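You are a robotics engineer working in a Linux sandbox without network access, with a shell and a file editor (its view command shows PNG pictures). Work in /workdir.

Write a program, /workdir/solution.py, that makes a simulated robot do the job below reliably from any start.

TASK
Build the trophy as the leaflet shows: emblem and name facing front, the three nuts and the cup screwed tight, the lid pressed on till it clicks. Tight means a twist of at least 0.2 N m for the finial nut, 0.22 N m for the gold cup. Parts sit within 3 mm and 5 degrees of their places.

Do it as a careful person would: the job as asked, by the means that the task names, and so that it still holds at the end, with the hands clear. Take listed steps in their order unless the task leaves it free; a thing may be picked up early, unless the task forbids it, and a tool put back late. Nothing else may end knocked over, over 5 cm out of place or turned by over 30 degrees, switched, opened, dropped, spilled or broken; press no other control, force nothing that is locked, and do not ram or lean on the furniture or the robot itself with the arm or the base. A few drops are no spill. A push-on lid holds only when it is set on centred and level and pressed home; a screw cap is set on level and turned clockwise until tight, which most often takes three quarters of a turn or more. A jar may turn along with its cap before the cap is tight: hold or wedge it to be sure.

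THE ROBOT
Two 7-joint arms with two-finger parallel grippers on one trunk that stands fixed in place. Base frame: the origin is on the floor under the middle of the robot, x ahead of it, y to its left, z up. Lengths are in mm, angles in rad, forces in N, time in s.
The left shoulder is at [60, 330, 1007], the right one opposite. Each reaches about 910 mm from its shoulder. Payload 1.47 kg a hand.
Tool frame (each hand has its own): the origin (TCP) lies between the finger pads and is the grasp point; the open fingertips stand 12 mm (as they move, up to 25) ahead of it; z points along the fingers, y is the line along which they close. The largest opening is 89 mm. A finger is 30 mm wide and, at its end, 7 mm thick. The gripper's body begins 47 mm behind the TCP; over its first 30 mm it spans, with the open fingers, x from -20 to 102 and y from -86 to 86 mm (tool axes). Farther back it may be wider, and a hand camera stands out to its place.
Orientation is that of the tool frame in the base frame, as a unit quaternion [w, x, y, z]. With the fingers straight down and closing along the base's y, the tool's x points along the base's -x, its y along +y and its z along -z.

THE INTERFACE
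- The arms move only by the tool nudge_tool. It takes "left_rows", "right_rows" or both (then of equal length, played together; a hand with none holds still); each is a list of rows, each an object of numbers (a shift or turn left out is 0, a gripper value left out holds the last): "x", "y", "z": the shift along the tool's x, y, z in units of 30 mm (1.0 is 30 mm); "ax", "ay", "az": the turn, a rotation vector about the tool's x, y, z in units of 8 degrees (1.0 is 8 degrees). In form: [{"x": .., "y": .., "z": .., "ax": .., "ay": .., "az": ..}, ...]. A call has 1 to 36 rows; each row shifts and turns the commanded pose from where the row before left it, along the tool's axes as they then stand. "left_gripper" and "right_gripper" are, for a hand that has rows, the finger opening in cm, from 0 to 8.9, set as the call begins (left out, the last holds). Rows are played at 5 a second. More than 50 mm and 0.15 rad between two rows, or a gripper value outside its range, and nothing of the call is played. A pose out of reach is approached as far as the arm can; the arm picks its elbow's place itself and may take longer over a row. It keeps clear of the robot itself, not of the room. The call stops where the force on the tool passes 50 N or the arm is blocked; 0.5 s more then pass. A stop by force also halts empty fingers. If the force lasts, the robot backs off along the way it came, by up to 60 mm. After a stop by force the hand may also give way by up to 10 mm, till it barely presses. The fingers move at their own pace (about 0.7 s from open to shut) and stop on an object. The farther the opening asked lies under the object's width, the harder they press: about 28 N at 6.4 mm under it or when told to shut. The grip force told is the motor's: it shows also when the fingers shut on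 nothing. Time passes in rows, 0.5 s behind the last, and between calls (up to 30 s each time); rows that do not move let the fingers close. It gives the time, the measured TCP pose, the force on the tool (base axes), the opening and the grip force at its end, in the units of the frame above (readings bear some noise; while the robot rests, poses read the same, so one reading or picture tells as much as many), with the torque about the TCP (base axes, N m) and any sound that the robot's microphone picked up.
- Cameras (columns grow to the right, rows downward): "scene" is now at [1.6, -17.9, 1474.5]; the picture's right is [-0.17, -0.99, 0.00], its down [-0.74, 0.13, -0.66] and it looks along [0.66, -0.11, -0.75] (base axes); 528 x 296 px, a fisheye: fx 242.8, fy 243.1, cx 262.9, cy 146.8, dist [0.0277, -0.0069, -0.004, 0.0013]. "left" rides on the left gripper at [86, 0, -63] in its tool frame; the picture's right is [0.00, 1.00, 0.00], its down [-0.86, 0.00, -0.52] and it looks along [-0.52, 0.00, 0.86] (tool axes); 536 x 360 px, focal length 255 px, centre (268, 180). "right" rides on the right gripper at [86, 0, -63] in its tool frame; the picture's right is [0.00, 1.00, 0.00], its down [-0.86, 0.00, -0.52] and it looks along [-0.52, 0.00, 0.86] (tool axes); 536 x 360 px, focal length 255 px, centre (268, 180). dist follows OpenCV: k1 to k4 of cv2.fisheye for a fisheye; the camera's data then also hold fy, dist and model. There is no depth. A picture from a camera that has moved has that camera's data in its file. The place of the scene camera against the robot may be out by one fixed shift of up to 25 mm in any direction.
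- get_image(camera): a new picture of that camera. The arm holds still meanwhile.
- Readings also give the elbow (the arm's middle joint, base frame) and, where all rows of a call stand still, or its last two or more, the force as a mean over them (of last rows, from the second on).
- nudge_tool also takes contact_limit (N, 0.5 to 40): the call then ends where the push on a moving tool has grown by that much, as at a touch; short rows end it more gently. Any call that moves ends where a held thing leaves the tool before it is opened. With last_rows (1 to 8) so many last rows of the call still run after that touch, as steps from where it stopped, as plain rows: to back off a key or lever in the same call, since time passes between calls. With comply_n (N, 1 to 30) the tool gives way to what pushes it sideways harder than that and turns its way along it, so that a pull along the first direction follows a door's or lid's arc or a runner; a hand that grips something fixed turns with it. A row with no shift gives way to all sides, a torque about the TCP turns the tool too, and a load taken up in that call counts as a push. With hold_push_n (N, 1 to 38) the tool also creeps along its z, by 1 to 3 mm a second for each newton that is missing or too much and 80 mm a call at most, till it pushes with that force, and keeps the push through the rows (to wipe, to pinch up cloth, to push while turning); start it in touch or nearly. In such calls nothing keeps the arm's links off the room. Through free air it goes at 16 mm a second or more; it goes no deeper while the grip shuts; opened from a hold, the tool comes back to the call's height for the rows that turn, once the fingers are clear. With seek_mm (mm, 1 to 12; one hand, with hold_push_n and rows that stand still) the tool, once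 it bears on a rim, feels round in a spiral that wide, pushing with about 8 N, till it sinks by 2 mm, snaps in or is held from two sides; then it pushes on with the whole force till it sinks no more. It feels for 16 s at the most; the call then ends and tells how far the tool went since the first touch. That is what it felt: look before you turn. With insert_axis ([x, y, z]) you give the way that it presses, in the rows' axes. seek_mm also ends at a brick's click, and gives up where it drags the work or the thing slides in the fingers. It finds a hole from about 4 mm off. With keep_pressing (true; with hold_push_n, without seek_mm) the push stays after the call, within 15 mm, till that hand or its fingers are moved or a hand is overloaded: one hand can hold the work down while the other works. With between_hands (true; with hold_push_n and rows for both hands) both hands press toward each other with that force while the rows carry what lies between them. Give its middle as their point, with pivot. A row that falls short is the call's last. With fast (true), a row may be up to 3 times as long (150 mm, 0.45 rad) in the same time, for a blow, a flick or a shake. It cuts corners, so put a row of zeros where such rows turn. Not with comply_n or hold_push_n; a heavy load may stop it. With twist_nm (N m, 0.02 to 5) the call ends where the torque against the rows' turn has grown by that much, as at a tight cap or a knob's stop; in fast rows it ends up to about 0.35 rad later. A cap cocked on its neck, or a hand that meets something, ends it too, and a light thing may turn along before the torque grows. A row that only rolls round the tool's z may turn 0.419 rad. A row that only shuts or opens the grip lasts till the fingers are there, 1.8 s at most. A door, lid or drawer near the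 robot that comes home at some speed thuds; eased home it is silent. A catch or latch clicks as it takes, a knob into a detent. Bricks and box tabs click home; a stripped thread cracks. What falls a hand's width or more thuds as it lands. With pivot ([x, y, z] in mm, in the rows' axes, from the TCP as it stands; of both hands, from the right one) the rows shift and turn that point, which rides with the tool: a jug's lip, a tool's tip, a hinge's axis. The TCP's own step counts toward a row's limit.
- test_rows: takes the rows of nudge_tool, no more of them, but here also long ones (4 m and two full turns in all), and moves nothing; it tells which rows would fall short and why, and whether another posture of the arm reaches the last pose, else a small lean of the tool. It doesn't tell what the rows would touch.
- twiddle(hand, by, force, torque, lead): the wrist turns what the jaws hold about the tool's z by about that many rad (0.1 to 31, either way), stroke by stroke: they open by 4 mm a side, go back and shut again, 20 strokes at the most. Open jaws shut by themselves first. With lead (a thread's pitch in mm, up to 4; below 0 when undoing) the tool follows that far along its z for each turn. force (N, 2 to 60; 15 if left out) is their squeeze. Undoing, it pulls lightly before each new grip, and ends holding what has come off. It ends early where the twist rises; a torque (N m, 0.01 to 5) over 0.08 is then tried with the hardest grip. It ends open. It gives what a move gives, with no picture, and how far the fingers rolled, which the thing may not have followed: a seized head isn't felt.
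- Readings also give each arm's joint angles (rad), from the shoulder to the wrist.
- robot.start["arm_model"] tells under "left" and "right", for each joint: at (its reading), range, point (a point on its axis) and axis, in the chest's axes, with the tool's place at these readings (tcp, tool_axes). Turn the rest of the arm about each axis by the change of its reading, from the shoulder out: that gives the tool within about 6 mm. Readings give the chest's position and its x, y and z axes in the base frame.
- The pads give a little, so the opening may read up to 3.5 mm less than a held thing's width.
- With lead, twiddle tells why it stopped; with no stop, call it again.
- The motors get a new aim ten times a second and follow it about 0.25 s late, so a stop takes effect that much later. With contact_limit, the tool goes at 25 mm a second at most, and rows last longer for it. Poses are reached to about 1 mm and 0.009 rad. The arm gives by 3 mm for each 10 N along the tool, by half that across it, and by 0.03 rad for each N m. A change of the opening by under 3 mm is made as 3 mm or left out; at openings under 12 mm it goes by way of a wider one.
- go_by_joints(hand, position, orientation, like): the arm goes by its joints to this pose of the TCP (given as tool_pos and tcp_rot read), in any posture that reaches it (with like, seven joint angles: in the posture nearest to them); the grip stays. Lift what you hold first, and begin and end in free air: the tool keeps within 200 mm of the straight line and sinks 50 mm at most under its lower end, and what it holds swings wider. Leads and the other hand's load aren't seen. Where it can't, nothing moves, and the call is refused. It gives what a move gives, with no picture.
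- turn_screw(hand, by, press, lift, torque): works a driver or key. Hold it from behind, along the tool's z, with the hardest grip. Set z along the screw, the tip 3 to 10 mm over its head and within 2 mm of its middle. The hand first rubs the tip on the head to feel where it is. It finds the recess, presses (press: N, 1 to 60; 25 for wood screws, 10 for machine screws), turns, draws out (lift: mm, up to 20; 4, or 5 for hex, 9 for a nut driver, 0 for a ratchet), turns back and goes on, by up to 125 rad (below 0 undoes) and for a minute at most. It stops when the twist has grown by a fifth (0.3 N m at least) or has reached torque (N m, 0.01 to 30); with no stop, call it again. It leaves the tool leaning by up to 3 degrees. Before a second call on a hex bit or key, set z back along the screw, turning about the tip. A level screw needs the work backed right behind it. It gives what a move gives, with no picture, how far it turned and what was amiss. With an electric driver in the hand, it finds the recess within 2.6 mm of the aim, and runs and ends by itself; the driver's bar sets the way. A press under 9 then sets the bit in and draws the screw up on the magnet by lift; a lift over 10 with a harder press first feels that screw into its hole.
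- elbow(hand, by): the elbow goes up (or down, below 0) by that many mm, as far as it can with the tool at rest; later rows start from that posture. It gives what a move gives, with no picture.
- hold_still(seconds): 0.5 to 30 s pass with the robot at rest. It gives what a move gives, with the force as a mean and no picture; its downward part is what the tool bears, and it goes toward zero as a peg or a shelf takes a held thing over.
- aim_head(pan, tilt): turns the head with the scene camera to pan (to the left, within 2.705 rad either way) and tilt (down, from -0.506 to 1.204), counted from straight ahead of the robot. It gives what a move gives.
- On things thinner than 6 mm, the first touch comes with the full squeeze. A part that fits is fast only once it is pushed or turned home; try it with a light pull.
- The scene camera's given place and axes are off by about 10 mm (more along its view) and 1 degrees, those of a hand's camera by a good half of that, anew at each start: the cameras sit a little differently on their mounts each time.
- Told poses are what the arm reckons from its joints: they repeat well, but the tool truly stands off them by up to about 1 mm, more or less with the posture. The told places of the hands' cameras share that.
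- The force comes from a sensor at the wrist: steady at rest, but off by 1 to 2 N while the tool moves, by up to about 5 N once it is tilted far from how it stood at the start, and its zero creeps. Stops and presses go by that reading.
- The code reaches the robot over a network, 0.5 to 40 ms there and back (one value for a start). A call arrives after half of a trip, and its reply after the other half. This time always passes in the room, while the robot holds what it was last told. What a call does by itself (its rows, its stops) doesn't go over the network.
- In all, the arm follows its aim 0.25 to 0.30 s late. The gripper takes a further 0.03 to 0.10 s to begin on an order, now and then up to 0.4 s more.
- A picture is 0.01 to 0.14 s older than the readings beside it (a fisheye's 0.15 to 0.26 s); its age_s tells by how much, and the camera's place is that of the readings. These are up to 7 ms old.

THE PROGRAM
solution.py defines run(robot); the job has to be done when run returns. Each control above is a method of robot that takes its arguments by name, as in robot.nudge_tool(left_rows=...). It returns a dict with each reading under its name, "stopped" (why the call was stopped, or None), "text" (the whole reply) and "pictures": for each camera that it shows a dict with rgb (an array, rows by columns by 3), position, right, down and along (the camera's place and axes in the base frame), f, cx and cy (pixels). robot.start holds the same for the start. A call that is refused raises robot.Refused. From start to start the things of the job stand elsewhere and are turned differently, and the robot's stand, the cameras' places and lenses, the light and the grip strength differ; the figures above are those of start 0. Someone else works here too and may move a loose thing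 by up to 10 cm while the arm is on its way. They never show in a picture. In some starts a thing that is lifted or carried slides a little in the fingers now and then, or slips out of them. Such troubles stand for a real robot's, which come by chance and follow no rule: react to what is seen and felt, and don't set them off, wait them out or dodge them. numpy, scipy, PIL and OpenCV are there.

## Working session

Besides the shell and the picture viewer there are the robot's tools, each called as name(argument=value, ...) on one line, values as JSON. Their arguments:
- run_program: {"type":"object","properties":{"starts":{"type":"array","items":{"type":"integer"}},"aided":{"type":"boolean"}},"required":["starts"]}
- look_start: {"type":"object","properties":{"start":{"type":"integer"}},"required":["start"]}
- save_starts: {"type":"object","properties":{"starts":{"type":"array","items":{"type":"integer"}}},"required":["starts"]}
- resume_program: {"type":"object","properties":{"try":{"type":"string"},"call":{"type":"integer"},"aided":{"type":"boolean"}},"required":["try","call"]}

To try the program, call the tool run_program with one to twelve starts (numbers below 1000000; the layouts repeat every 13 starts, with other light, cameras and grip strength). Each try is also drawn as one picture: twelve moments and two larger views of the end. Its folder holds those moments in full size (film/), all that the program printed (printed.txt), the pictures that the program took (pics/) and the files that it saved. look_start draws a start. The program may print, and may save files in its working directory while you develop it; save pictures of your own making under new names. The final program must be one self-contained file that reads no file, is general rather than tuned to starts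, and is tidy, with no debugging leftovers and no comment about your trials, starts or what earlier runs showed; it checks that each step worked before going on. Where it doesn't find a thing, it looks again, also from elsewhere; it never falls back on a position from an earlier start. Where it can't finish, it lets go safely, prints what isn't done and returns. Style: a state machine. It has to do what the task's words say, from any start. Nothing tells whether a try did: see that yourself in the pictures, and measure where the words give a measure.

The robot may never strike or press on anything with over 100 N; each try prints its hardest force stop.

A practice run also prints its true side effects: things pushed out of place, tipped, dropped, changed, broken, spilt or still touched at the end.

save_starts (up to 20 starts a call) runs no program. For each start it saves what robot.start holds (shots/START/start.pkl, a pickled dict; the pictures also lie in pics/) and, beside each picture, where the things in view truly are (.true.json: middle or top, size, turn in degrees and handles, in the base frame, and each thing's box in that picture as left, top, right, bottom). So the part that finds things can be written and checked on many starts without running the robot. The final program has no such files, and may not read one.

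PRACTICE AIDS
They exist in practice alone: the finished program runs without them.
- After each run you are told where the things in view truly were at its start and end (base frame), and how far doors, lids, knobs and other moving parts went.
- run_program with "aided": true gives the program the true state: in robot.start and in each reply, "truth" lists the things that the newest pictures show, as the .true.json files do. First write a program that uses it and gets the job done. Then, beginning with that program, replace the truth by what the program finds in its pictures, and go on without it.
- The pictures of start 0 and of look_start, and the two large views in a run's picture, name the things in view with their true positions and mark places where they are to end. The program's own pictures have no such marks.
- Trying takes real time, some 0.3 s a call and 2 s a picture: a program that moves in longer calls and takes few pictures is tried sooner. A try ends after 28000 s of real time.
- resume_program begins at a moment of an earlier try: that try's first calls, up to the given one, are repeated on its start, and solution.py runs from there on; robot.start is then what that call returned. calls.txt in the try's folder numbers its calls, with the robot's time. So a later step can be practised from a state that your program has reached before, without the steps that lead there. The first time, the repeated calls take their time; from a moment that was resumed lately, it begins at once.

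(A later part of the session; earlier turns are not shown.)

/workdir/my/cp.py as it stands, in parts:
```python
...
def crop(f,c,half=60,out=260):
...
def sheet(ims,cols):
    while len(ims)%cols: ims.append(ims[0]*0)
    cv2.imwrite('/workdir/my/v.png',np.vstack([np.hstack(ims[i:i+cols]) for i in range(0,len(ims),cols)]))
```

run_program(starts=[117,118,119,120,121,122,123,124,125,126,127,128])

```text
start 117: the program ran to its end; ended at 1068 s after 561 calls; force stops 0; side effects: none; picture: runs/044_start117/film.png
truly, at the start (base frame, mm): gold ring middle [610.0, 43.0, 746.0], turned -80.0 degrees; gold ring middle [735.0, 105.0, 746.0], turned -94.0 degrees; blue column middle [805.0, 133.0, 775.0], turned -73.0 degrees; gold ring middle [643.0, 120.0, 746.0], turned -88.0 degrees; gold ring middle [604.0, 177.0, 746.0], turned -105.0 degrees; blue column middle [742.0, 160.0, 775.0], turned -92.0 degrees; gold ring middle [590.0, 259.0, 746.0], turned -96.0 degrees; gold ring middle [687.0, 255.0, 746.0], turned -69.0 degrees; green column middle [768.0, 261.0, 775.0], turned -88.0 degrees; emblem medallion middle [800.0, 346.0, 768.0], turned -120.0 degrees; name plate middle [665.0, 365.0, 763.0], turned -94.0 degrees; trophy deck middle [747.0, -228.0, 774.0], turned -83.0 degrees; cup stem middle [612.0, -295.0, 753.0], turned -101.0 degrees; green collar middle [675.0, -383.0, 745.0], turned -90.0 degrees; finial nut middle [596.0, -123.0, 753.0], turned -65.0 degrees; finial nut middle [594.0, -182.0, 753.0], turned -85.0 degrees
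truly, at the end (base frame, mm): gold ring middle [606.0, -3.0, 775.0], turned -78.0 degrees; gold ring middle [692.0, -54.0, 857.0], turned -109.0 degrees; blue column middle [606.0, -3.0, 816.0], turned -89.0 degrees; gold ring middle [692.0, -54.0, 775.0], turned -98.0 degrees; gold ring middle [605.0, -103.0, 775.0], turned -121.0 degrees; blue column middle [605.0, -104.0, 816.0], turned -120.0 degrees; gold ring middle [606.0, -3.0, 857.0], turned -111.0 degrees; gold ring middle [605.0, -104.0, 857.0], turned -116.0 degrees; green column middle [693.0, -54.0, 816.0], turned -118.0 degrees; emblem medallion middle [635.0, -53.0, 797.0], turned -91.0 degrees; name plate middle [561.0, -53.0, 786.0], turned -91.0 degrees; trophy deck middle [634.0, -53.0, 897.0], turned -90.0 degrees; cup stem middle [635.0, -53.0, 900.0], turned -72.0 degrees; finial nut middle [605.0, -103.0, 886.0], turned -92.0 degrees; finial nut middle [606.0, -3.0, 886.0], turned -88.0 degrees; finial nut middle [692.0, -54.0, 886.0], turned -98.0 degrees
Fitted: name plate
Fitted: medallion
Fitted: lower rear ring
Fitted: lower right ring
Fitted: lower left ring
Fitted: rear green column
Fitted: right blue column
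Fitted: left blue column
Fitted: upper rear ring
Fitted: upper right ring
Fitted: upper left ring
Fitted: deck
Fitted: rear nut
Fitted: right nut
Fitted: left nut
Fitted: stem
Fitted: collar
Fitted: cup
Fitted: lid
The trophy is built.

start 118: the program ran to its end; ended at 1385 s after 732 calls; force stops 0; side effects: none; picture: runs/044_start118/film.png
truly, at the start (base frame, mm): gold ring middle [595.0, 76.0, 746.0], turned -82.0 degrees; gold ring middle [696.0, 102.0, 746.0], turned -84.0 degrees; blue column middle [620.0, 10.0, 775.0], turned -75.0 degrees; gold ring middle [589.0, 183.0, 746.0], turned -119.0 degrees; gold ring middle [746.0, 229.0, 746.0], turned -105.0 degrees; blue column middle [754.0, 152.0, 775.0], turned -66.0 degrees; gold ring middle [659.0, 322.0, 746.0], turned -79.0 degrees; gold ring middle [686.0, 212.0, 746.0], turned -99.0 degrees; green column middle [773.0, 288.0, 775.0], turned -99.0 degrees; name plate middle [631.0, 416.0, 763.0], turned -71.0 degrees; trophy deck middle [743.0, -234.0, 774.0], turned -100.0 degrees; cup stem middle [607.0, -342.0, 753.0], turned -104.0 degrees; green collar middle [587.0, -443.0, 745.0], turned -92.0 degrees; finial nut middle [613.0, -156.0, 753.0], turned -103.0 degrees; finial nut middle [605.0, -222.0, 753.0], turned -85.0 degrees; finial nut middle [585.0, -292.0, 753.0], turned -89.0 degrees
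truly, at the end (base frame, mm): blue column middle [605.0, -106.0, 816.0], turned -82.0 degrees; blue column middle [605.0, -5.0, 816.0], turned -51.0 degrees; gold ring middle [605.0, -5.0, 775.0], turned -137.0 degrees; name plate middle [560.0, -55.0, 786.0], turned -90.0 degrees; trophy deck middle [634.0, -55.0, 897.0], turned -90.0 degrees; gold cup middle [634.0, -55.0, 956.0], turned 91.0 degrees; cup lid middle [634.0, -55.0, 1002.0], turned -52.0 degrees; plate holder middle [631.0, 416.0, 747.0], turned -70.0 degrees
Fitted: name plate
Fitted: medallion
Fitted: lower rear ring
Setback: the ring left the fingers
Fitted: lower right ring
Fitted: lower left ring
Fitted: rear green column
Setback: the blue column left the fingers
Fitted: right blue column
Fitted: left blue column
Fitted: upper rear ring
Fitted: upper right ring
Setback: the ring left the fingers
Fitted: upper left ring
Fitted: deck
Fitted: rear nut
Fitted: right nut
Fitted: left nut
Fitted: stem
Fitted: collar
Fitted: cup
Setback: the lid left the fingers
Fitted: lid
The trophy is built.

start 119: the program ran to its end; ended at 1319 s after 620 calls; force stops 0; side effects: none; picture: runs/044_start119/film.png
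truly, at the start (base frame, mm): gold ring middle [607.0, 58.0, 746.0], turned -99.0 degrees; gold ring middle [632.0, 125.0, 746.0], turned -81.0 degrees; blue column middle [750.0, 144.0, 775.0], turned -92.0 degrees; gold ring middle [695.0, 102.0, 746.0], turned -113.0 degrees; gold ring middle [638.0, 198.0, 746.0], turned -92.0 degrees; blue column middle [756.0, 192.0, 775.0], turned -90.0 degrees; gold ring middle [582.0, 211.0, 746.0], turned -93.0 degrees; gold ring middle [617.0, 285.0, 746.0], turned -78.0 degrees; green column middle [758.0, 262.0, 775.0], turned -78.0 degrees; emblem medallion middle [721.0, 357.0, 768.0], turned -88.0 degrees; name plate middle [655.0, 387.0, 763.0], turned -99.0 degrees; trophy deck middle [763.0, -230.0, 774.0], turned -101.0 degrees; cup stem middle [624.0, -361.0, 753.0], turned -79.0 degrees; green collar middle [648.0, -439.0, 745.0], turned -123.0 degrees; finial nut middle [627.0, -166.0, 753.0], turned -117.0 degrees; finial nut middle [592.0, -228.0, 753.0], turned -124.0 degrees
truly, at the end (base frame, mm): gold ring middle [604.0, -102.0, 857.0], turned -119.0 degrees; gold ring middle [604.0, -102.0, 775.0], turned -153.0 degrees; blue column middle [604.0, -102.0, 816.0], turned -62.0 degrees; gold ring middle [691.0, -50.0, 775.0], turned -131.0 degrees; gold ring middle [691.0, -51.0, 857.0], turned -106.0 degrees; blue column middle [604.0, -1.0, 816.0], turned -158.0 degrees; gold ring middle [603.0, -1.0, 775.0], turned -97.0 degrees; gold ring middle [604.0, 0.0, 857.0], turned -104.0 degrees; green column middle [691.0, -51.0, 816.0], turned -64.0 degrees; emblem medallion middle [632.0, -51.0, 797.0], turned -90.0 degrees; name plate middle [560.0, -51.0, 786.0], turned -90.0 degrees; trophy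 deck middle [633.0, -51.0, 897.0], turned -90.0 degrees; cup stem middle [633.0, -51.0, 900.0], turned -48.0 degrees; finial nut middle [603.0, -1.0, 886.0], turned -107.0 degrees; finial nut middle [691.0, -51.0, 886.0], turned -93.0 degrees; finial nut middle [604.0, -101.0, 886.0], turned -64.0 degrees
Fitted: name plate
Fitted: medallion
Fitted: lower rear ring
Setback: the fingers missed the ring
Fitted: lower right ring
Fitted: lower left ring
Fitted: rear green column
Setback: the blue column left the fingers
Fitted: right blue column
Fitted: left blue column
Fitted: upper rear ring
Fitted: upper right ring
Fitted: upper left ring
Fitted: deck
Fitted: rear nut
Fitted: right nut
Fitted: left nut
Fitted: stem
Fitted: collar
Fitted: cup
Fitted: lid
The trophy is built.

start 120: the program ran to its end; ended at 1284 s after 674 calls; force stops 0; side effects: none; picture: runs/044_start120/film.png
truly, at the start (base frame, mm): gold ring middle [607.0, 40.0, 746.0], turned -103.0 degrees; gold ring middle [659.0, 108.0, 746.0], turned -112.0 degrees; blue column middle [743.0, 123.0, 775.0], turned -110.0 degrees; gold ring middle [599.0, 121.0, 746.0], turned -98.0 degrees; gold ring middle [608.0, 197.0, 746.0], turned -74.0 degrees; blue column middle [805.0, 119.0, 775.0], turned -118.0 degrees; gold ring middle [614.0, 253.0, 746.0], turned -86.0 degrees; gold ring middle [669.0, 307.0, 746.0], turned -92.0 degrees; green column middle [765.0, 215.0, 775.0], turned -56.0 degrees; emblem medallion middle [782.0, 301.0, 768.0], turned -111.0 degrees; name plate middle [631.0, 409.0, 763.0], turned -68.0 degrees; trophy deck middle [746.0, -222.0, 774.0], turned -88.0 degrees; cup stem middle [624.0, -313.0, 753.0], turned -99.0 degrees; green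 collar middle [743.0, -349.0, 745.0], turned -113.0 degrees; finial nut middle [603.0, -39.0, 753.0], turned -120.0 degrees; finial nut middle [597.0, -145.0, 753.0], turned -74.0 degrees
truly, at the end (base frame, mm): gold ring middle [693.0, -55.0, 857.0], turned 174.0 degrees; gold ring middle [693.0, -55.0, 775.0], turned -130.0 degrees; blue column middle [606.0, -105.0, 816.0], turned -141.0 degrees; gold ring middle [605.0, -104.0, 775.0], turned -111.0 degrees; gold ring middle [606.0, -4.0, 775.0], turned -34.0 degrees; blue column middle [606.0, -4.0, 816.0], turned -24.0 degrees; gold ring middle [606.0, -104.0, 857.0], turned -116.0 degrees; gold ring middle [606.0, -4.0, 857.0], turned -123.0 degrees; emblem medallion middle [634.0, -55.0, 797.0], turned -91.0 degrees; name plate middle [562.0, -54.0, 786.0], turned -91.0 degrees; trophy deck middle [635.0, -54.0, 897.0], turned -90.0 degrees; cup stem middle [636.0, -54.0, 900.0], turned -71.0 degrees; finial nut middle [606.0, -4.0, 886.0], turned -138.0 degrees; finial nut middle [605.0, -104.0, 886.0], turned -75.0 degrees; finial nut middle [692.0, -55.0, 886.0], turned -123.0 degrees; gold cup middle [635.0, -54.0, 956.0], turned 4.0 degrees
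Fitted: name plate
Fitted: medallion
Fitted: lower rear ring
Fitted: lower right ring
Fitted: lower left ring
Fitted: rear green column
Fitted: right blue column
Setback: the blue column left the fingers
Setback: the blue column left the fingers
Fitted: left blue column
Fitted: upper rear ring
Fitted: upper right ring
Fitted: upper left ring
Fitted: deck
Fitted: rear nut
Fitted: right nut
Fitted: left nut
Fitted: stem
Fitted: collar
Fitted: cup
Fitted: lid
The trophy is built.

start 121: the program ran to its end; ended at 1002 s after 515 calls; force stops 0; side effects: none; picture: runs/044_start121/film.png
truly, at the start (base frame, mm): gold ring middle [629.0, 107.0, 746.0], turned -119.0 degrees; gold ring middle [686.0, 92.0, 746.0], turned -92.0 degrees; blue column middle [622.0, 36.0, 775.0], turned -80.0 degrees; gold ring middle [588.0, 180.0, 746.0], turned -81.0 degrees; gold ring middle [710.0, 180.0, 746.0], turned -83.0 degrees; blue column middle [742.0, 107.0, 775.0], turned -104.0 degrees; gold ring middle [582.0, 265.0, 746.0], turned -91.0 degrees; gold ring middle [744.0, 294.0, 746.0], turned -121.0 degrees; green column middle [761.0, 201.0, 775.0], turned -77.0 degrees; emblem medallion middle [746.0, 365.0, 768.0], turned -71.0 degrees; name plate middle [652.0, 353.0, 763.0], turned -89.0 degrees; trophy deck middle [741.0, -231.0, 774.0], turned -98.0 degrees; cup stem middle [610.0, -336.0, 753.0], turned -75.0 degrees; green collar middle [630.0, -454.0, 745.0], turned -88.0 degrees; finial nut middle [589.0, -143.0, 753.0], turned -79.0 degrees; finial nut middle [608.0, -204.0, 753.0], turned -107.0 degrees
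truly, at the end (base frame, mm): gold ring middle [694.0, -59.0, 775.0], turned -141.0 degrees; gold ring middle [607.0, -8.0, 775.0], turned 4.0 degrees; blue column middle [607.0, -8.0, 816.0], turned -83.0 degrees; gold ring middle [606.0, -108.0, 775.0], turned -118.0 degrees; gold ring middle [694.0, -59.0, 857.0], turned -101.0 degrees; blue column middle [606.0, -108.0, 816.0], turned -135.0 degrees; gold ring middle [606.0, -108.0, 857.0], turned -135.0 degrees; gold ring middle [608.0, -8.0, 857.0], turned -149.0 degrees; green column middle [693.0, -59.0, 816.0], turned -76.0 degrees; emblem medallion middle [636.0, -59.0, 797.0], turned -91.0 degrees; name plate middle [563.0, -57.0, 786.0], turned -91.0 degrees; trophy deck middle [636.0, -58.0, 897.0], turned -91.0 degrees; cup stem middle [637.0, -58.0, 900.0], turned -45.0 degrees; finial nut middle [606.0, -108.0, 886.0], turned -78.0 degrees; finial nut middle [607.0, -8.0, 886.0], turned 118.0 degrees; finial nut middle [694.0, -60.0, 886.0], turned -61.0 degrees
Fitted: name plate
Fitted: medallion
Fitted: lower rear ring
Fitted: lower right ring
Fitted: lower left ring
Fitted: rear green column
Fitted: right blue column
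Fitted: left blue column
Fitted: upper rear ring
Fitted: upper right ring
Fitted: upper left ring
Fitted: deck
Fitted: rear nut
Fitted: right nut
Fitted: left nut
Fitted: stem
Fitted: collar
Fitted: cup
Fitted: lid
The trophy is built.

start 122: the program ran to its end; ended at 1064 s after 515 calls; force stops 0; side effects: none; picture: runs/044_start122/film.png
truly, at the start (base frame, mm): gold ring middle [603.0, 39.0, 746.0], turned -82.0 degrees; gold ring middle [629.0, 107.0, 746.0], turned -109.0 degrees; blue column middle [734.0, 136.0, 775.0], turned -103.0 degrees; gold ring middle [604.0, 183.0, 746.0], turned -89.0 degrees; gold ring middle [672.0, 173.0, 746.0], turned -83.0 degrees; blue column middle [745.0, 195.0, 775.0], turned -102.0 degrees; gold ring middle [616.0, 294.0, 746.0], turned -82.0 degrees; gold ring middle [614.0, 239.0, 746.0], turned -91.0 degrees; green column middle [739.0, 284.0, 775.0], turned -100.0 degrees; emblem medallion middle [698.0, 376.0, 768.0], turned -84.0 degrees; name plate middle [609.0, 385.0, 763.0], turned -110.0 degrees; trophy deck middle [782.0, -225.0, 774.0], turned -83.0 degrees; cup stem middle [628.0, -327.0, 753.0], turned -106.0 degrees; green collar middle [607.0, -445.0, 745.0], turned -96.0 degrees; finial nut middle [598.0, -131.0, 753.0], turned -113.0 degrees; finial nut middle [652.0, -179.0, 753.0], turned -93.0 degrees
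truly, at the end (base frame, mm): gold ring middle [605.0, -4.0, 857.0], turned -87.0 degrees; gold ring middle [690.0, -55.0, 775.0], turned -126.0 degrees; blue column middle [604.0, -105.0, 816.0], turned -88.0 degrees; gold ring middle [604.0, -4.0, 775.0], turned -42.0 degrees; gold ring middle [604.0, -105.0, 775.0], turned -104.0 degrees; blue column middle [604.0, -4.0, 816.0], turned -88.0 degrees; gold ring middle [603.0, -105.0, 857.0], turned -82.0 degrees; gold ring middle [691.0, -55.0, 857.0], turned -66.0 degrees; green column middle [691.0, -55.0, 816.0], turned -130.0 degrees; emblem medallion middle [633.0, -54.0, 797.0], turned -91.0 degrees; name plate middle [560.0, -54.0, 786.0], turned -90.0 degrees; trophy deck middle [633.0, -54.0, 897.0], turned -90.0 degrees; cup stem middle [633.0, -55.0, 900.0], turned -77.0 degrees; finial nut middle [691.0, -55.0, 886.0], turned -127.0 degrees; finial nut middle [604.0, -4.0, 886.0], turned -102.0 degrees; finial nut middle [604.0, -105.0, 886.0], turned -15.0 degrees
Fitted: name plate
Fitted: medallion
Fitted: lower rear ring
Fitted: lower right ring
Fitted: lower left ring
Fitted: rear green column
Fitted: right blue column
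Fitted: left blue column
Fitted: upper rear ring
Fitted: upper right ring
Fitted: upper left ring
Fitted: deck
Fitted: rear nut
Fitted: right nut
Fitted: left nut
Fitted: stem
Fitted: collar
Fitted: cup
Fitted: lid
The trophy is built.

start 123: the program ran to its end; ended at 1169 s after 610 calls; force stops 0; side effects: none; picture: runs/044_start123/film.png
truly, at the start (base frame, mm): gold ring middle [603.0, 119.0, 746.0], turned -94.0 degrees; gold ring middle [581.0, 41.0, 746.0], turned -86.0 degrees; blue column middle [752.0, 128.0, 775.0], turned -76.0 degrees; gold ring middle [618.0, 195.0, 746.0], turned -92.0 degrees; gold ring middle [682.0, 200.0, 746.0], turned -111.0 degrees; blue column middle [742.0, 202.0, 775.0], turned -79.0 degrees; gold ring middle [594.0, 271.0, 746.0], turned -87.0 degrees; gold ring middle [725.0, 310.0, 746.0], turned -69.0 degrees; green column middle [753.0, 251.0, 775.0], turned -87.0 degrees; emblem medallion middle [736.0, 372.0, 768.0], turned -99.0 degrees; name plate middle [650.0, 392.0, 763.0], turned -70.0 degrees; trophy deck middle [871.0, -214.0, 774.0], turned -87.0 degrees; cup stem middle [728.0, -258.0, 753.0], turned -85.0 degrees; green collar middle [605.0, -339.0, 745.0], turned -85.0 degrees; finial nut middle [719.0, -174.0, 753.0], turned -55.0 degrees; finial nut middle [588.0, -155.0, 753.0], turned -65.0 degrees
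truly, at the end (base frame, mm): gold ring middle [693.0, -56.0, 775.0], turned -104.0 degrees; gold ring middle [605.0, -106.0, 775.0], turned -108.0 degrees; blue column middle [605.0, -106.0, 816.0], turned -51.0 degrees; gold ring middle [605.0, -5.0, 775.0], turned -98.0 degrees; gold ring middle [693.0, -56.0, 857.0], turned -125.0 degrees; blue column middle [607.0, -5.0, 816.0], turned -65.0 degrees; gold ring middle [606.0, -105.0, 857.0], turned -131.0 degrees; gold ring middle [606.0, -4.0, 857.0], turned -68.0 degrees; green column middle [693.0, -56.0, 816.0], turned -175.0 degrees; emblem medallion middle [634.0, -55.0, 797.0], turned -90.0 degrees; name plate middle [561.0, -55.0, 786.0], turned -90.0 degrees; trophy deck middle [634.0, -55.0, 897.0], turned -91.0 degrees; cup stem middle [635.0, -55.0, 900.0], turned -46.0 degrees; green collar middle [635.0, -55.0, 918.0], turned -55.0 degrees; finial nut middle [606.0, -5.0, 886.0], turned 156.0 degrees; finial nut middle [693.0, -56.0, 886.0], turned -77.0 degrees
Fitted: name plate
Fitted: medallion
Fitted: lower rear ring
Fitted: lower right ring
Fitted: lower left ring
Fitted: rear green column
Setback: the blue column left the fingers
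Fitted: right blue column
Fitted: left blue column
Fitted: upper rear ring
Fitted: upper right ring
Fitted: upper left ring
Fitted: deck
Fitted: rear nut
Fitted: right nut
Fitted: left nut
Fitted: stem
Fitted: collar
Fitted: cup
Fitted: lid
The trophy is built.

start 124: the program ran to its end; ended at 1442 s after 708 calls; force stops 0; side effects: none; picture: runs/044_start124/film.png
truly, at the start (base frame, mm): gold ring middle [616.0, 108.0, 746.0], turned -76.0 degrees; gold ring middle [729.0, 113.0, 746.0], turned -81.0 degrees; blue column middle [781.0, 101.0, 775.0], turned -107.0 degrees; gold ring middle [615.0, 192.0, 746.0], turned -88.0 degrees; gold ring middle [684.0, 173.0, 746.0], turned -100.0 degrees; blue column middle [756.0, 182.0, 775.0], turned -78.0 degrees; gold ring middle [669.0, 326.0, 746.0], turned -91.0 degrees; gold ring middle [589.0, 262.0, 746.0], turned -100.0 degrees; green column middle [750.0, 250.0, 775.0], turned -122.0 degrees; emblem medallion middle [693.0, 385.0, 768.0], turned -72.0 degrees; name plate middle [603.0, 384.0, 763.0], turned -90.0 degrees; trophy deck middle [747.0, -217.0, 774.0], turned -83.0 degrees; cup stem middle [619.0, -357.0, 753.0], turned -65.0 degrees; green collar middle [688.0, -347.0, 745.0], turned -105.0 degrees; finial nut middle [615.0, -74.0, 753.0], turned -100.0 degrees; finial nut middle [591.0, -186.0, 753.0], turned -96.0 degrees
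truly, at the end (base frame, mm): blue column middle [606.0, -3.0, 816.0], turned 48.0 degrees; gold ring middle [606.0, -3.0, 775.0], turned -90.0 degrees; blue column middle [605.0, -104.0, 816.0], turned -91.0 degrees; name plate middle [561.0, -52.0, 786.0], turned -91.0 degrees; trophy deck middle [635.0, -53.0, 897.0], turned -91.0 degrees; cup stem middle [635.0, -53.0, 900.0], turned -39.0 degrees; finial nut middle [606.0, -3.0, 886.0], turned 91.0 degrees; finial nut middle [604.0, -103.0, 886.0], turned -100.0 degrees; gold cup middle [635.0, -53.0, 956.0], turned -55.0 degrees; cup lid middle [635.0, -53.0, 1002.0], turned -31.0 degrees; plate holder middle [604.0, 384.0, 747.0], turned -91.0 degrees
Fitted: name plate
Fitted: medallion
Fitted: lower rear ring
Fitted: lower right ring
Setback: the fingers missed the ring
Fitted: lower left ring
Fitted: rear green column
Fitted: right blue column
Setback: the blue column left the fingers
Setback: the blue column left the fingers
Fitted: left blue column
Fitted: upper rear ring
Fitted: upper right ring
Fitted: upper left ring
Fitted: deck
Fitted: rear nut
Fitted: right nut
Fitted: left nut
Fitted: stem
Setback: the collar left the fingers
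Fitted: collar
Fitted: cup
Fitted: lid
The trophy is built.

start 125: the program ran to its end; ended at 1236 s after 601 calls; force stops 0; side effects: none; picture: runs/044_start125/film.png
truly, at the start (base frame, mm): gold ring middle [601.0, 46.0, 746.0], turned -122.0 degrees; gold ring middle [634.0, 126.0, 746.0], turned -115.0 degrees; blue column middle [735.0, 102.0, 775.0], turned -57.0 degrees; gold ring middle [606.0, 191.0, 746.0], turned -97.0 degrees; gold ring middle [702.0, 193.0, 746.0], turned -101.0 degrees; blue column middle [751.0, 204.0, 775.0], turned -90.0 degrees; gold ring middle [609.0, 273.0, 746.0], turned -78.0 degrees; gold ring middle [692.0, 254.0, 746.0], turned -61.0 degrees; green column middle [745.0, 269.0, 775.0], turned -96.0 degrees; emblem medallion middle [690.0, 351.0, 768.0], turned -94.0 degrees; name plate middle [631.0, 372.0, 763.0], turned -94.0 degrees; trophy deck middle [754.0, -236.0, 774.0], turned -90.0 degrees; cup stem middle [589.0, -347.0, 753.0], turned -90.0 degrees; green collar middle [661.0, -461.0, 745.0], turned -82.0 degrees; finial nut middle [597.0, -34.0, 753.0], turned -94.0 degrees; finial nut middle [600.0, -203.0, 753.0], turned -75.0 degrees
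truly, at the end (base frame, mm): blue column middle [605.0, -102.0, 816.0], turned -58.0 degrees; blue column middle [607.0, -2.0, 816.0], turned -91.0 degrees; name plate middle [562.0, -51.0, 786.0], turned -91.0 degrees; trophy deck middle [634.0, -52.0, 897.0], turned -91.0 degrees; cup stem middle [634.0, -52.0, 900.0], turned -61.0 degrees; finial nut middle [605.0, -102.0, 886.0], turned -109.0 degrees; finial nut middle [607.0, -2.0, 886.0], turned 152.0 degrees; gold cup middle [634.0, -52.0, 956.0], turned -79.0 degrees; cup lid middle [634.0, -52.0, 1002.0], turned -70.0 degrees; plate holder middle [632.0, 372.0, 747.0], turned -94.0 degrees; leaflet middle [928.0, 348.0, 873.0], turned -102.0 degrees
Fitted: name plate
Fitted: medallion
Fitted: lower rear ring
Fitted: lower right ring
Fitted: lower left ring
Fitted: rear green column
Fitted: right blue column
Fitted: left blue column
Fitted: upper rear ring
Fitted: upper right ring
Fitted: upper left ring
Setback: something has been put in the way
Fitted: deck
Fitted: rear nut
Fitted: right nut
Fitted: left nut
Fitted: stem
Fitted: collar
Fitted: cup
Fitted: lid
The trophy is built.

start 126: the program ran to its end; ended at 1236 s after 591 calls; force stops 0; side effects: none; picture: runs/044_start126/film.png
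truly, at the start (base frame, mm): gold ring middle [596.0, 19.0, 746.0], turned -80.0 degrees; gold ring middle [605.0, 101.0, 746.0], turned -59.0 degrees; blue column middle [746.0, 110.0, 775.0], turned -111.0 degrees; gold ring middle [601.0, 164.0, 746.0], turned -108.0 degrees; gold ring middle [703.0, 171.0, 746.0], turned -93.0 degrees; blue column middle [758.0, 174.0, 775.0], turned -113.0 degrees; gold ring middle [606.0, 300.0, 746.0], turned -95.0 degrees; gold ring middle [658.0, 235.0, 746.0], turned -66.0 degrees; green column middle [762.0, 300.0, 775.0], turned -83.0 degrees; emblem medallion middle [678.0, 323.0, 768.0], turned -93.0 degrees; name plate middle [607.0, 396.0, 763.0], turned -104.0 degrees; trophy deck middle [787.0, -233.0, 774.0], turned -99.0 degrees; cup stem middle [579.0, -224.0, 753.0], turned -84.0 degrees; green collar middle [652.0, -276.0, 745.0], turned -99.0 degrees; finial nut middle [609.0, -42.0, 753.0], turned -117.0 degrees; finial nut middle [645.0, -163.0, 753.0], turned -75.0 degrees
truly, at the end (base frame, mm): gold ring middle [607.0, -1.0, 857.0], turned -85.0 degrees; gold ring middle [693.0, -52.0, 775.0], turned -81.0 degrees; blue column middle [606.0, -101.0, 816.0], turned -97.0 degrees; gold ring middle [607.0, -1.0, 775.0], turned 154.0 degrees; gold ring middle [693.0, -52.0, 857.0], turned -99.0 degrees; blue column middle [607.0, -1.0, 816.0], turned -99.0 degrees; gold ring middle [605.0, -102.0, 857.0], turned -80.0 degrees; gold ring middle [605.0, -102.0, 775.0], turned -67.0 degrees; emblem medallion middle [634.0, -52.0, 797.0], turned -91.0 degrees; name plate middle [561.0, -50.0, 786.0], turned -91.0 degrees; trophy deck middle [635.0, -51.0, 897.0], turned -91.0 degrees; cup stem middle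 [636.0, -51.0, 900.0], turned -71.0 degrees; green collar middle [636.0, -52.0, 918.0], turned -70.0 degrees; finial nut middle [606.0, -1.0, 886.0], turned -156.0 degrees; finial nut middle [693.0, -52.0, 886.0], turned -68.0 degrees; finial nut middle [605.0, -101.0, 886.0], turned -137.0 degrees
Fitted: name plate
Fitted: medallion
Fitted: lower rear ring
Setback: the ring is not where it was
Fitted: lower right ring
Fitted: lower left ring
Fitted: rear green column
Fitted: right blue column
Fitted: left blue column
Fitted: upper rear ring
Fitted: upper right ring
Fitted: upper left ring
Fitted: deck
Fitted: rear nut
Fitted: right nut
Fitted: left nut
Fitted: stem
Fitted: collar
Fitted: cup
Fitted: lid
The trophy is built.

start 127: the program ran to its end; ended at 1110 s after 574 calls; force stops 0; side effects: none; picture: runs/044_start127/film.png
truly, at the start (base frame, mm): gold ring middle [598.0, 15.0, 746.0], turned -85.0 degrees; gold ring middle [596.0, 84.0, 746.0], turned -112.0 degrees; blue column middle [735.0, 125.0, 775.0], turned -120.0 degrees; gold ring middle [660.0, 117.0, 746.0], turned -106.0 degrees; gold ring middle [612.0, 185.0, 746.0], turned -70.0 degrees; blue column middle [796.0, 161.0, 775.0], turned -78.0 degrees; gold ring middle [586.0, 243.0, 746.0], turned -90.0 degrees; gold ring middle [689.0, 285.0, 746.0], turned -126.0 degrees; green column middle [770.0, 281.0, 775.0], turned -66.0 degrees; emblem medallion middle [778.0, 350.0, 768.0], turned -84.0 degrees; name plate middle [608.0, 392.0, 763.0], turned -72.0 degrees; trophy deck middle [755.0, -236.0, 774.0], turned -91.0 degrees; cup stem middle [583.0, -330.0, 753.0], turned -101.0 degrees; green collar middle [642.0, -292.0, 745.0], turned -99.0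 degrees; finial nut middle [585.0, -165.0, 753.0], turned -114.0 degrees; finial nut middle [579.0, -219.0, 753.0], turned -100.0 degrees
truly, at the end (base frame, mm): gold ring middle [692.0, -56.0, 857.0], turned -154.0 degrees; gold ring middle [692.0, -56.0, 775.0], turned -125.0 degrees; blue column middle [605.0, -105.0, 816.0], turned -151.0 degrees; gold ring middle [605.0, -105.0, 775.0], turned -136.0 degrees; gold ring middle [605.0, -5.0, 775.0], turned -61.0 degrees; blue column middle [605.0, -5.0, 816.0], turned -63.0 degrees; gold ring middle [604.0, -106.0, 857.0], turned -120.0 degrees; gold ring middle [605.0, -5.0, 857.0], turned -156.0 degrees; green column middle [692.0, -55.0, 816.0], turned -108.0 degrees; emblem medallion middle [634.0, -55.0, 797.0], turned -90.0 degrees; name plate middle [561.0, -55.0, 786.0], turned -90.0 degrees; trophy deck middle [633.0, -55.0, 897.0], turned -91.0 degrees; cup stem middle [634.0, -55.0, 900.0], turned -72.0 degrees; green collar middle [633.0, -55.0, 918.0], turned -71.0 degrees; finial nut middle [604.0, -105.0, 886.0], turned 6.0 degrees; finial nut middle [692.0, -56.0, 886.0], turned -99.0 degrees
Fitted: name plate
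Fitted: medallion
Fitted: lower rear ring
Fitted: lower right ring
Fitted: lower left ring
Fitted: rear green column
Fitted: right blue column
Fitted: left blue column
Fitted: upper rear ring
Fitted: upper right ring
Fitted: upper left ring
Fitted: deck
Fitted: rear nut
Fitted: right nut
Fitted: left nut
Fitted: stem
Fitted: collar
Fitted: cup
Fitted: lid
The trophy is built.

start 128: the program ran to its end; ended at 1230 s after 582 calls; force stops 0; side effects: none; picture: runs/044_start128/film.png
truly, at the start (base frame, mm): gold ring middle [622.0, 119.0, 746.0], turned -75.0 degrees; gold ring middle [584.0, 13.0, 746.0], turned -80.0 degrees; blue column middle [755.0, 140.0, 775.0], turned -73.0 degrees; gold ring middle [623.0, 184.0, 746.0], turned -99.0 degrees; gold ring middle [699.0, 126.0, 746.0], turned -101.0 degrees; blue column middle [737.0, 204.0, 775.0], turned -103.0 degrees; gold ring middle [592.0, 297.0, 746.0], turned -87.0 degrees; gold ring middle [652.0, 270.0, 746.0], turned -81.0 degrees; green column middle [741.0, 280.0, 775.0], turned -94.0 degrees; emblem medallion middle [750.0, 343.0, 768.0], turned -76.0 degrees; name plate middle [655.0, 363.0, 763.0], turned -99.0 degrees; trophy deck middle [739.0, -240.0, 774.0], turned -88.0 degrees; cup stem middle [582.0, -331.0, 753.0], turned -90.0 degrees; green collar middle [608.0, -414.0, 745.0], turned -74.0 degrees; finial nut middle [607.0, -53.0, 753.0], turned -119.0 degrees; finial nut middle [621.0, -122.0, 753.0], turned -74.0 degrees
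truly, at the end (base frame, mm): blue column middle [601.0, -1.0, 816.0], turned -58.0 degrees; gold ring middle [600.0, -1.0, 775.0], turned 11.0 degrees; blue column middle [603.0, -102.0, 816.0], turned -101.0 degrees; name plate middle [557.0, -53.0, 786.0], turned -89.0 degrees; trophy deck middle [631.0, -50.0, 897.0], turned -89.0 degrees; cup stem middle [582.0, -331.0, 753.0], turned -90.0 degrees; green collar middle [608.0, -414.0, 745.0], turned -74.0 degrees; finial nut middle [603.0, -102.0, 886.0], turned -117.0 degrees; gold cup middle [893.0, -347.0, 773.0], turned -81.0 degrees; cup lid middle [717.0, -385.0, 758.0], turned -99.0 degrees; plate holder middle [656.0, 363.0, 747.0], turned -100.0 degrees; leaflet middle [910.0, 345.0, 873.0], turned -85.0 degrees
Setback: the nut left the fingers
Fitted: name plate
Fitted: medallion
Fitted: lower rear ring
Fitted: lower right ring
Setback: the fingers missed the ring
Fitted: lower left ring
Fitted: rear green column
Fitted: right blue column
Fitted: left blue column
Fitted: upper rear ring
Fitted: upper right ring
Fitted: upper left ring
Fitted: deck
Setback: the nut left the fingers
Fitted: rear nut
Fitted: right nut
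The left nut is not to be found, or cannot be taken where it lies.
Not done: left nut, stem, collar, cup, lid
```

View /workdir/runs/044_start128/film.png

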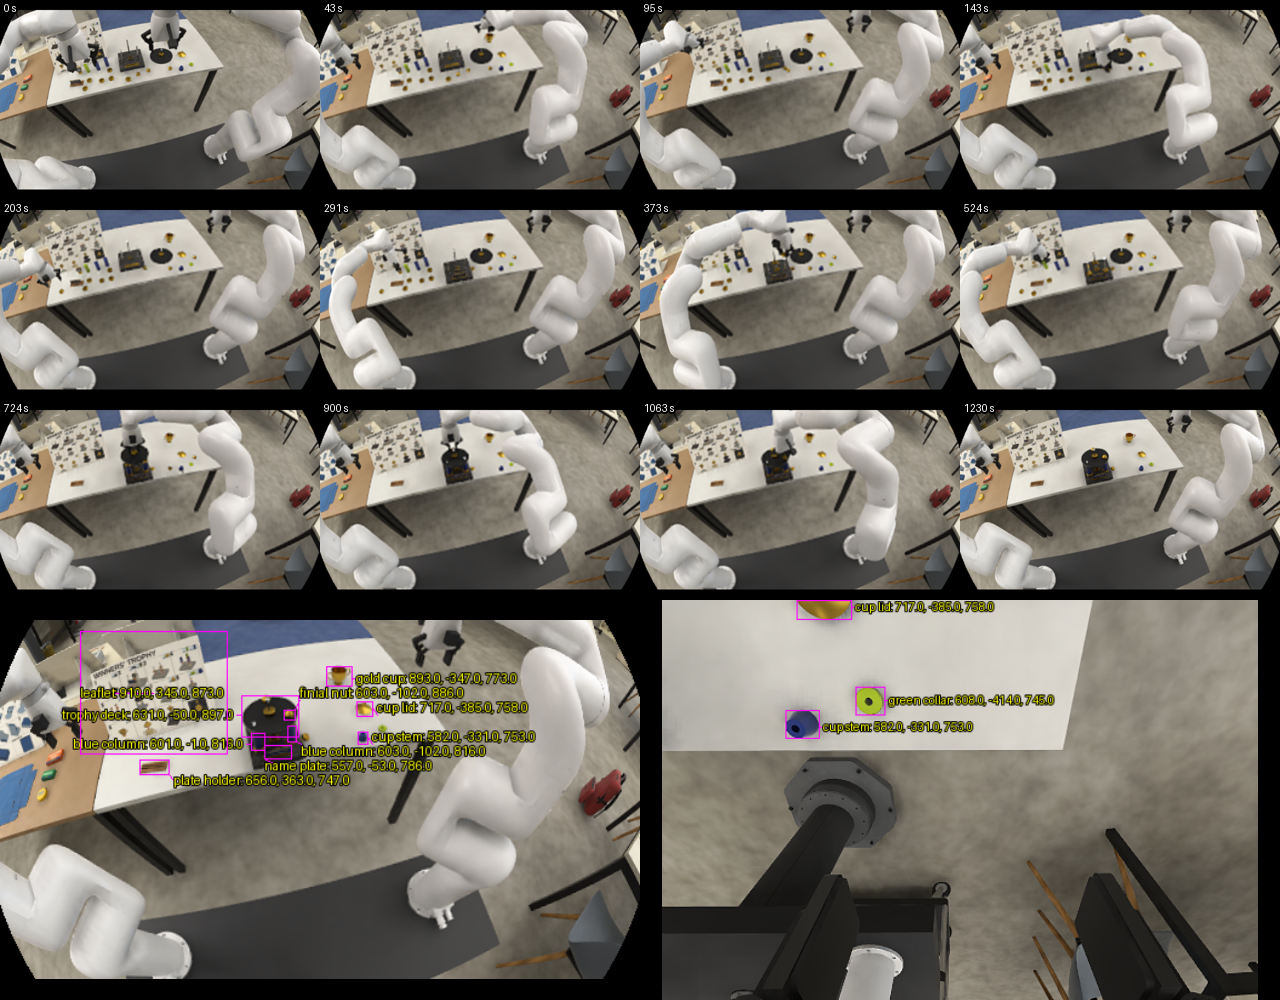

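```bash
cd /workdir; ls runs/044_start128 runs/044_start128/film; ls runs/044_start128/pics | grep png | tr '\n' ' '; cat runs/044_start128/printed.txt | head -40; head -30 runs/044_start128/calls.txt | cut -c1-200; cat my/cr.py my/cp.py
```

```text
runs/044_start128:
calls.txt
film
film.png
pics
printed.txt
solution.py

runs/044_start128/film:
00_0s.png
01_43s.png
02_95s.png
03_143s.png
04_203s.png
05_291s.png
06_373s.png
07_524s.png
08_724s.png
09_900s.png
10_1063s.png
11_1230s.png
000_left.png 000_right.png 000_scene.png 005_left.png 007_left.png 010_left.png 012_left.png 015_left.png 017_left.png 021_right.png 023_right.png 026_right.png 028_right.png 031_right.png 033_right.png 036_right.png 047_right.png 049_right.png 052_right.png 054_right.png 057_right.png 059_right.png 063_left.png 065_left.png 068_left.png 070_left.png 073_left.png 075_left.png 079_right.png 082_right.png 086_right.png 090_right.png 104_right.png 107_right.png 109_right.png 113_left.png 127_left.png 130_left.png 134_left.png 138_right.png 140_right.png 153_right.png 157_left.png 159_left.png 166_left.png 179_left.png 181_left.png 188_left.png 198_left.png 200_left.png 215_left.png 217_left.png 235_left.png 238_left.png 245_left.png 247_left.png 249_left.png 251_left.png 254_left.png 256_left.png 259_right.png 261_right.png 263_right.png 265_right.png 267_right.png 269_right.png 272_right.png 274_right.png 276_right.png 281_left.png 285_left.png 288_left.png 291_left.png 293_left.png 306_left.png 308_left.png 315_left.png 326_left.png 329_left.png 335_left.png 344_left.png 347_left.png 353_left.png 361_left.png 364_left.png 379_left.png 381_left.png 395_left.png 397_left.png 412_left.png 415_right.png 417_right.png 431_right.png 433_right.png 443_right.png 445_right.png 447_right.png 450_right.png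 452_right.png 454_right.png 457_left.png 459_left.png 461_left.png 465_left.png 467_left.png 469_left.png 472_right.png 475_right.png 479_right.png 482_right.png 484_right.png 521_right.png 523_right.png 559_right.png 561_right.png 563_right.png 565_right.png 567_right.png 569_right.png 571_right.png 575_left.png 577_left.png 579_left.png 581_left.png 583_left.png 585_left.png 587_left.png 589_left.png 591_left.png 593_left.png 595_left.png 597_left.png 600_right.png 602_right.png 604_right.png 606_right.png 608_right.png 610_right.png 613_right.png 615_right.png 617_right.png 619_right.png 621_right.png 623_right.png 626_left.png 628_left.png 630_left.png 632_left.png 634_left.png 636_left.png Setback: the nut left the fingers
Fitted: name plate
Fitted: medallion
Fitted: lower rear ring
Fitted: lower right ring
Setback: the fingers missed the ring
Fitted: lower left ring
Fitted: rear green column
Fitted: right blue column
Fitted: left blue column
Fitted: upper rear ring
Fitted: upper right ring
Fitted: upper left ring
Fitted: deck
Setback: the nut left the fingers
Fitted: rear nut
Fitted: right nut
The left nut is not to be found, or cannot be taken where it lies.
Not done: left nut, stem, collar, cup, lid
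1 3.4 s go_by_joints
2 6.4 s go_by_joints
3 8.1 s nudge_tool
4 8.2 s get_image
5 10.6 s nudge_tool
6 10.6 s get_image
7 13.2 s nudge_tool
8 13.2 s get_image
9 17.9 s nudge_tool
10 18.0 s get_image
11 20.7 s nudge_tool
12 20.7 s get_image
13 22.3 s nudge_tool
14 22.3 s get_image
15 27.9 s nudge_tool
16 29.6 s nudge_tool
17 29.6 s get_image
18 32.8 s nudge_tool
19 32.8 s get_image
20 35.6 s nudge_tool
21 35.6 s get_image
22 40.4 s nudge_tool
23 40.4 s get_image
24 43.0 s nudge_tool
25 43.0 s get_image
26 45.3 s nudge_tool
27 45.3 s get_image
28 62.4 s nudge_tool
29 62.4 s get_image
30 63.2 s nudge_tool
import pickle,glob,cv2,numpy as np,re
def crop(run,n,c,half=45,out=230):
    p,t,r=pickle.load(open(glob.glob(f'/workdir/runs/{run}/p{n:04d}_*')[0],'rb'))
    d=np.array(c)-p['position']; u=p['cx']+p['f']*(d@p['right'])/(d@p['along']); v=p['cy']+p['f']*(d@p['down'])/(d@p['along'])
    h=int(half*p['f']/(d@p['along']))
    if not(0<u<536 and 0<v<360): return None
    im=np.ascontiguousarray(cv2.resize(cv2.getRectSubPix(p['rgb'],(2*h,2*h),(u,v)),(out,out),interpolation=cv2.INTER_CUBIC)[...,::-1]); cv2.putText(im,str(n),(3,14),0,0.45,(0,0,255),1); return im
def sheet(ims,cols):
    ims=[i for i in ims if i is not None]
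    while len(ims)%cols: ims.append(ims[0]*0)
    cv2.imwrite('/workdir/my/v.png',np.vstack([np.hstack(ims[i:i+cols]) for i in range(0,len(ims),cols)]))
def pics(run,a,b,h=''): return [n for n in sorted(int(f.split('/p')[-1][:4]) for f in glob.glob(f'/workdir/runs/{run}/p[0-9]*{h}*.pkl')) if a<=n<=b]
import json,glob,cv2,numpy as np,sys
def crop(f,c,half=60,out=260):
    p=json.load(open(f.replace('.png','.json')))
    for k in ('position','right','down','along'): p[k]=np.array(p[k])
    d=np.array(c)-p['position']; 
    if d@p['along']<20: return None
    u=p['cx']+p['f']*(d@p['right'])/(d@p['along']); v=p['cy']+p['f']*(d@p['down'])/(d@p['along'])
    h=int(half*p['f']/(d@p['along']))
    if not(20<u<516 and 20<v<340): return None
    im=cv2.resize(cv2.getRectSubPix(cv2.imread(f),(2*h,2*h),(u,v)),(out,out),interpolation=cv2.INTER_CUBIC); cv2.putText(im,f.split('/')[-1][:-4],(3,14),0,0.45,(0,0,255),1); return im,np.linalg.norm(d)
def sheet(ims,cols):
    while len(ims)%cols: ims.append(ims[0]*0)
    cv2.imwrite('/workdir/my/v.png',np.vstack([np.hstack(ims[i:i+cols]) for i in range(0,len(ims),cols)]))
```

```bash
cd /workdir/my; python3 - <<'E'
from cp import *
import glob
ims=[]
for f in sorted(glob.glob('/workdir/runs/044_start128/pics/*.png')):
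    n=int(f.split('/')[-1][:3])
    if 431<=n<=484 or 561<=n<=610:
        r=crop(f,(632,-50,800),130,300)
        if r: ims.append(r[0])
print(len(ims))
sheet(ims[:25],5)
E
```

```text
8
```

View /workdir/my/v.png

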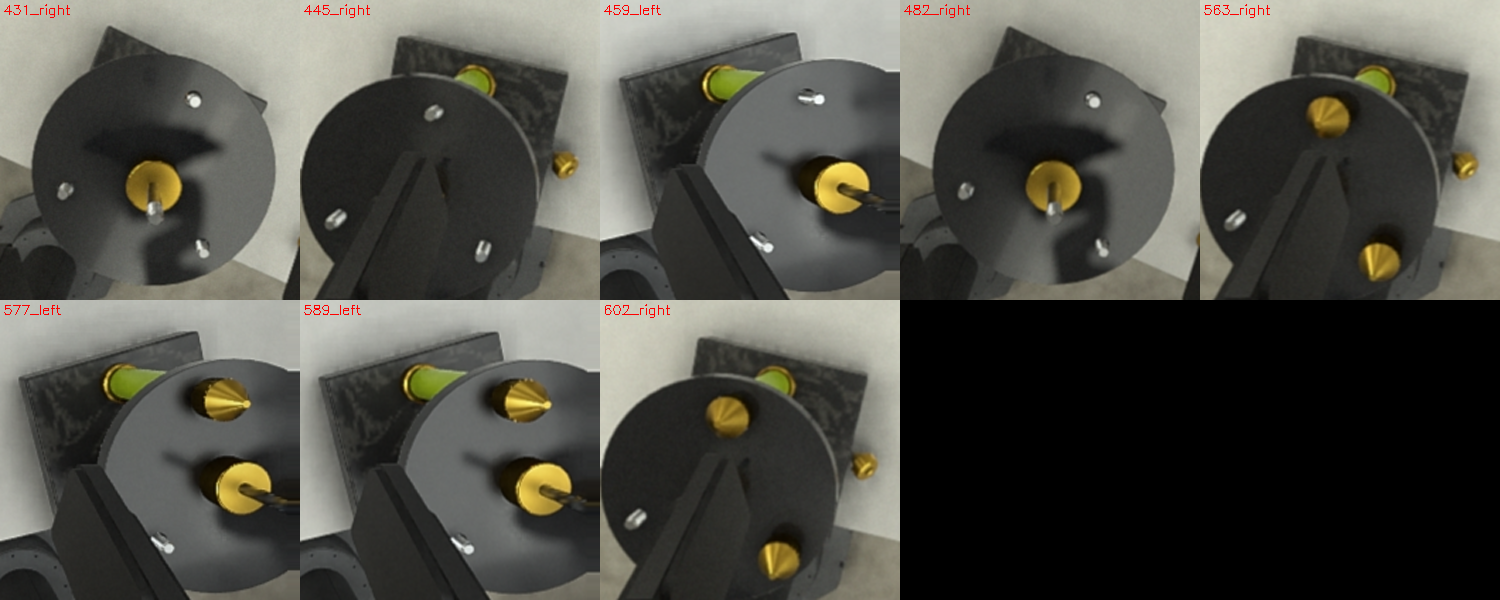

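```bash
cd /workdir/my; cat lib.py | head -40; cat x.py | head -50; cat t31.py; cat ../runs/044_start128/pics/472_right.json
```

```text
import sys,glob,pickle,json,time
for f in ('a_geom','b_parts','c_vision','d_arm','e_plan','f_job'): exec(compile(open(f'/workdir/src/{f}.py').read(),f,'exec'))
cv2.setNumThreads(1)
NAMES={'gold ring':RING,'blue column':BLUE_COLUMN,'green column':GREEN_COLUMN,'emblem medallion':MEDALLION,'name plate':FULL_HOLDER,'trophy deck':DECK,'cup stem':STEM,'finial nut':NUT,'gold cup':CUP}
def truth(s):
    tr={}
    for f in glob.glob(f'/workdir/shots/{s%13}/pics/*.true.json'):
        for o in json.load(open(f))['things']: tr[(o['name'],tuple(o['centre']))]=o
    return list(tr.values())
def q2R(q): return Rotation.from_quat([q[1],q[2],q[3],q[0]]).as_matrix()
def load(f,mount,h):
    p,t,r=pickle.load(open(f,'rb')); v=View(p,mount,Pose(r[h+'_tool_pos'],q2R(r[h+'_tcp_rot'])),r[h+'_width']); v.rgb=p['rgb']; return v
class Fake:
    start=pickle.load(open('/workdir/shots/0/start.pkl','rb'))

_stock = Builder.take_stock
def _first(self):
    Builder.take_stock = _stock
    _rev = Bench.review
    def review(b, views):
        Bench.review = _rev
        _rev(b, views)
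        if b.base is None: b.base = Thing(BASE, upright((635, -56, 740)))
        b.fitted = [STEPS[0]]
        b.loose = [t for t in b.loose if t.shape is not PLATE and flat(t.pose.p - b.base.pose.p) > 110]
        _rev(b, views)
    Bench.review = review
    return _stock(self)
Builder.ready = lambda self: (self.arms[0].move(self.arms[0].aim.shifted(85 * Z)), self.arms[0].go_by_joints(self.arms[0].rest), lambda: _first(self))[-1]
import sys; sys.path.insert(0,'/workdir')
import solution as S, numpy as np, time
from multiprocessing import Pool
globals().update({k:v for k,v in S.__dict__.items() if k[:2]!='__'})
def one(a):
    k,mode,seed=a
    n,st,d=S.load_state('/workdir/runs/038_start110/s0040_choose.pkl',None)
    b,arms=d['bench'],d['arms']; b.fitted=STEPS[:k]; b.loose=[t for t in b.loose if t.shape is not MEDALLION]
    for s in STEPS[2:k+1]:
        b.forget(b.spares(s.shape)[0])
    sh=STEPS[k].shape; rng=np.random.default_rng(seed); deck=k>11
    lev=132.5 if deck else 36.5 if mode=='rim' else 29
    pts=np.vstack([t.skin for t in b.trophy]); tree=cKDTree(pts[pts[:,2]>740+lev+1])
    for _ in range(3000):
        xy=rng.uniform(-72,72,2) if mode!='rim' else rng.uniform(-15,15,2)
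        if deck and flat(xy)>72: continue
        R=turn(Z,rng.uniform(-180,180) if mode!='rim' else rng.normal(0,8))@turn(Y,90*(mode=='lie'))
        t=Thing(sh,laid(sh,b.base.pose((*xy,lev)),R))
        if tree.query(t.skin)[0].min()>2: break
    else: return None
    b.loose.append(t); t0=time.process_time()
    p=plan_righting(b,arms,t)
    return p is not None,time.process_time()-t0,xy.round()
cases=[(0,'lie'),(1,'rim'),(1,'stand'),(1,'lie'),(2,'stand'),(4,'stand'),(7,'lie'),(9,'stand')]
with Pool(2) as P:
    for k,m in cases:
        r=[x for x in P.map(one,[(k,m,s) for s in range(24)]) if x]
        print(STEPS[k].name,m,sum(x[0] for x in r),'/',len(r),'t %.0f'%max([x[1] for x in r]+[0]),[tuple(map(int,x[2])) for x in r if not x[0]][:6],flush=True)
{"position": [572.7, -356.8, 912.3], "right": [-0.9522, 0.3055, 0.0011], "down": [0.2629, 0.818, 0.5116], "along": [0.1554, 0.4875, -0.8592], "f": 254.8, "cx": 268.0, "cy": 180.0, "age_s": 0.047}
```

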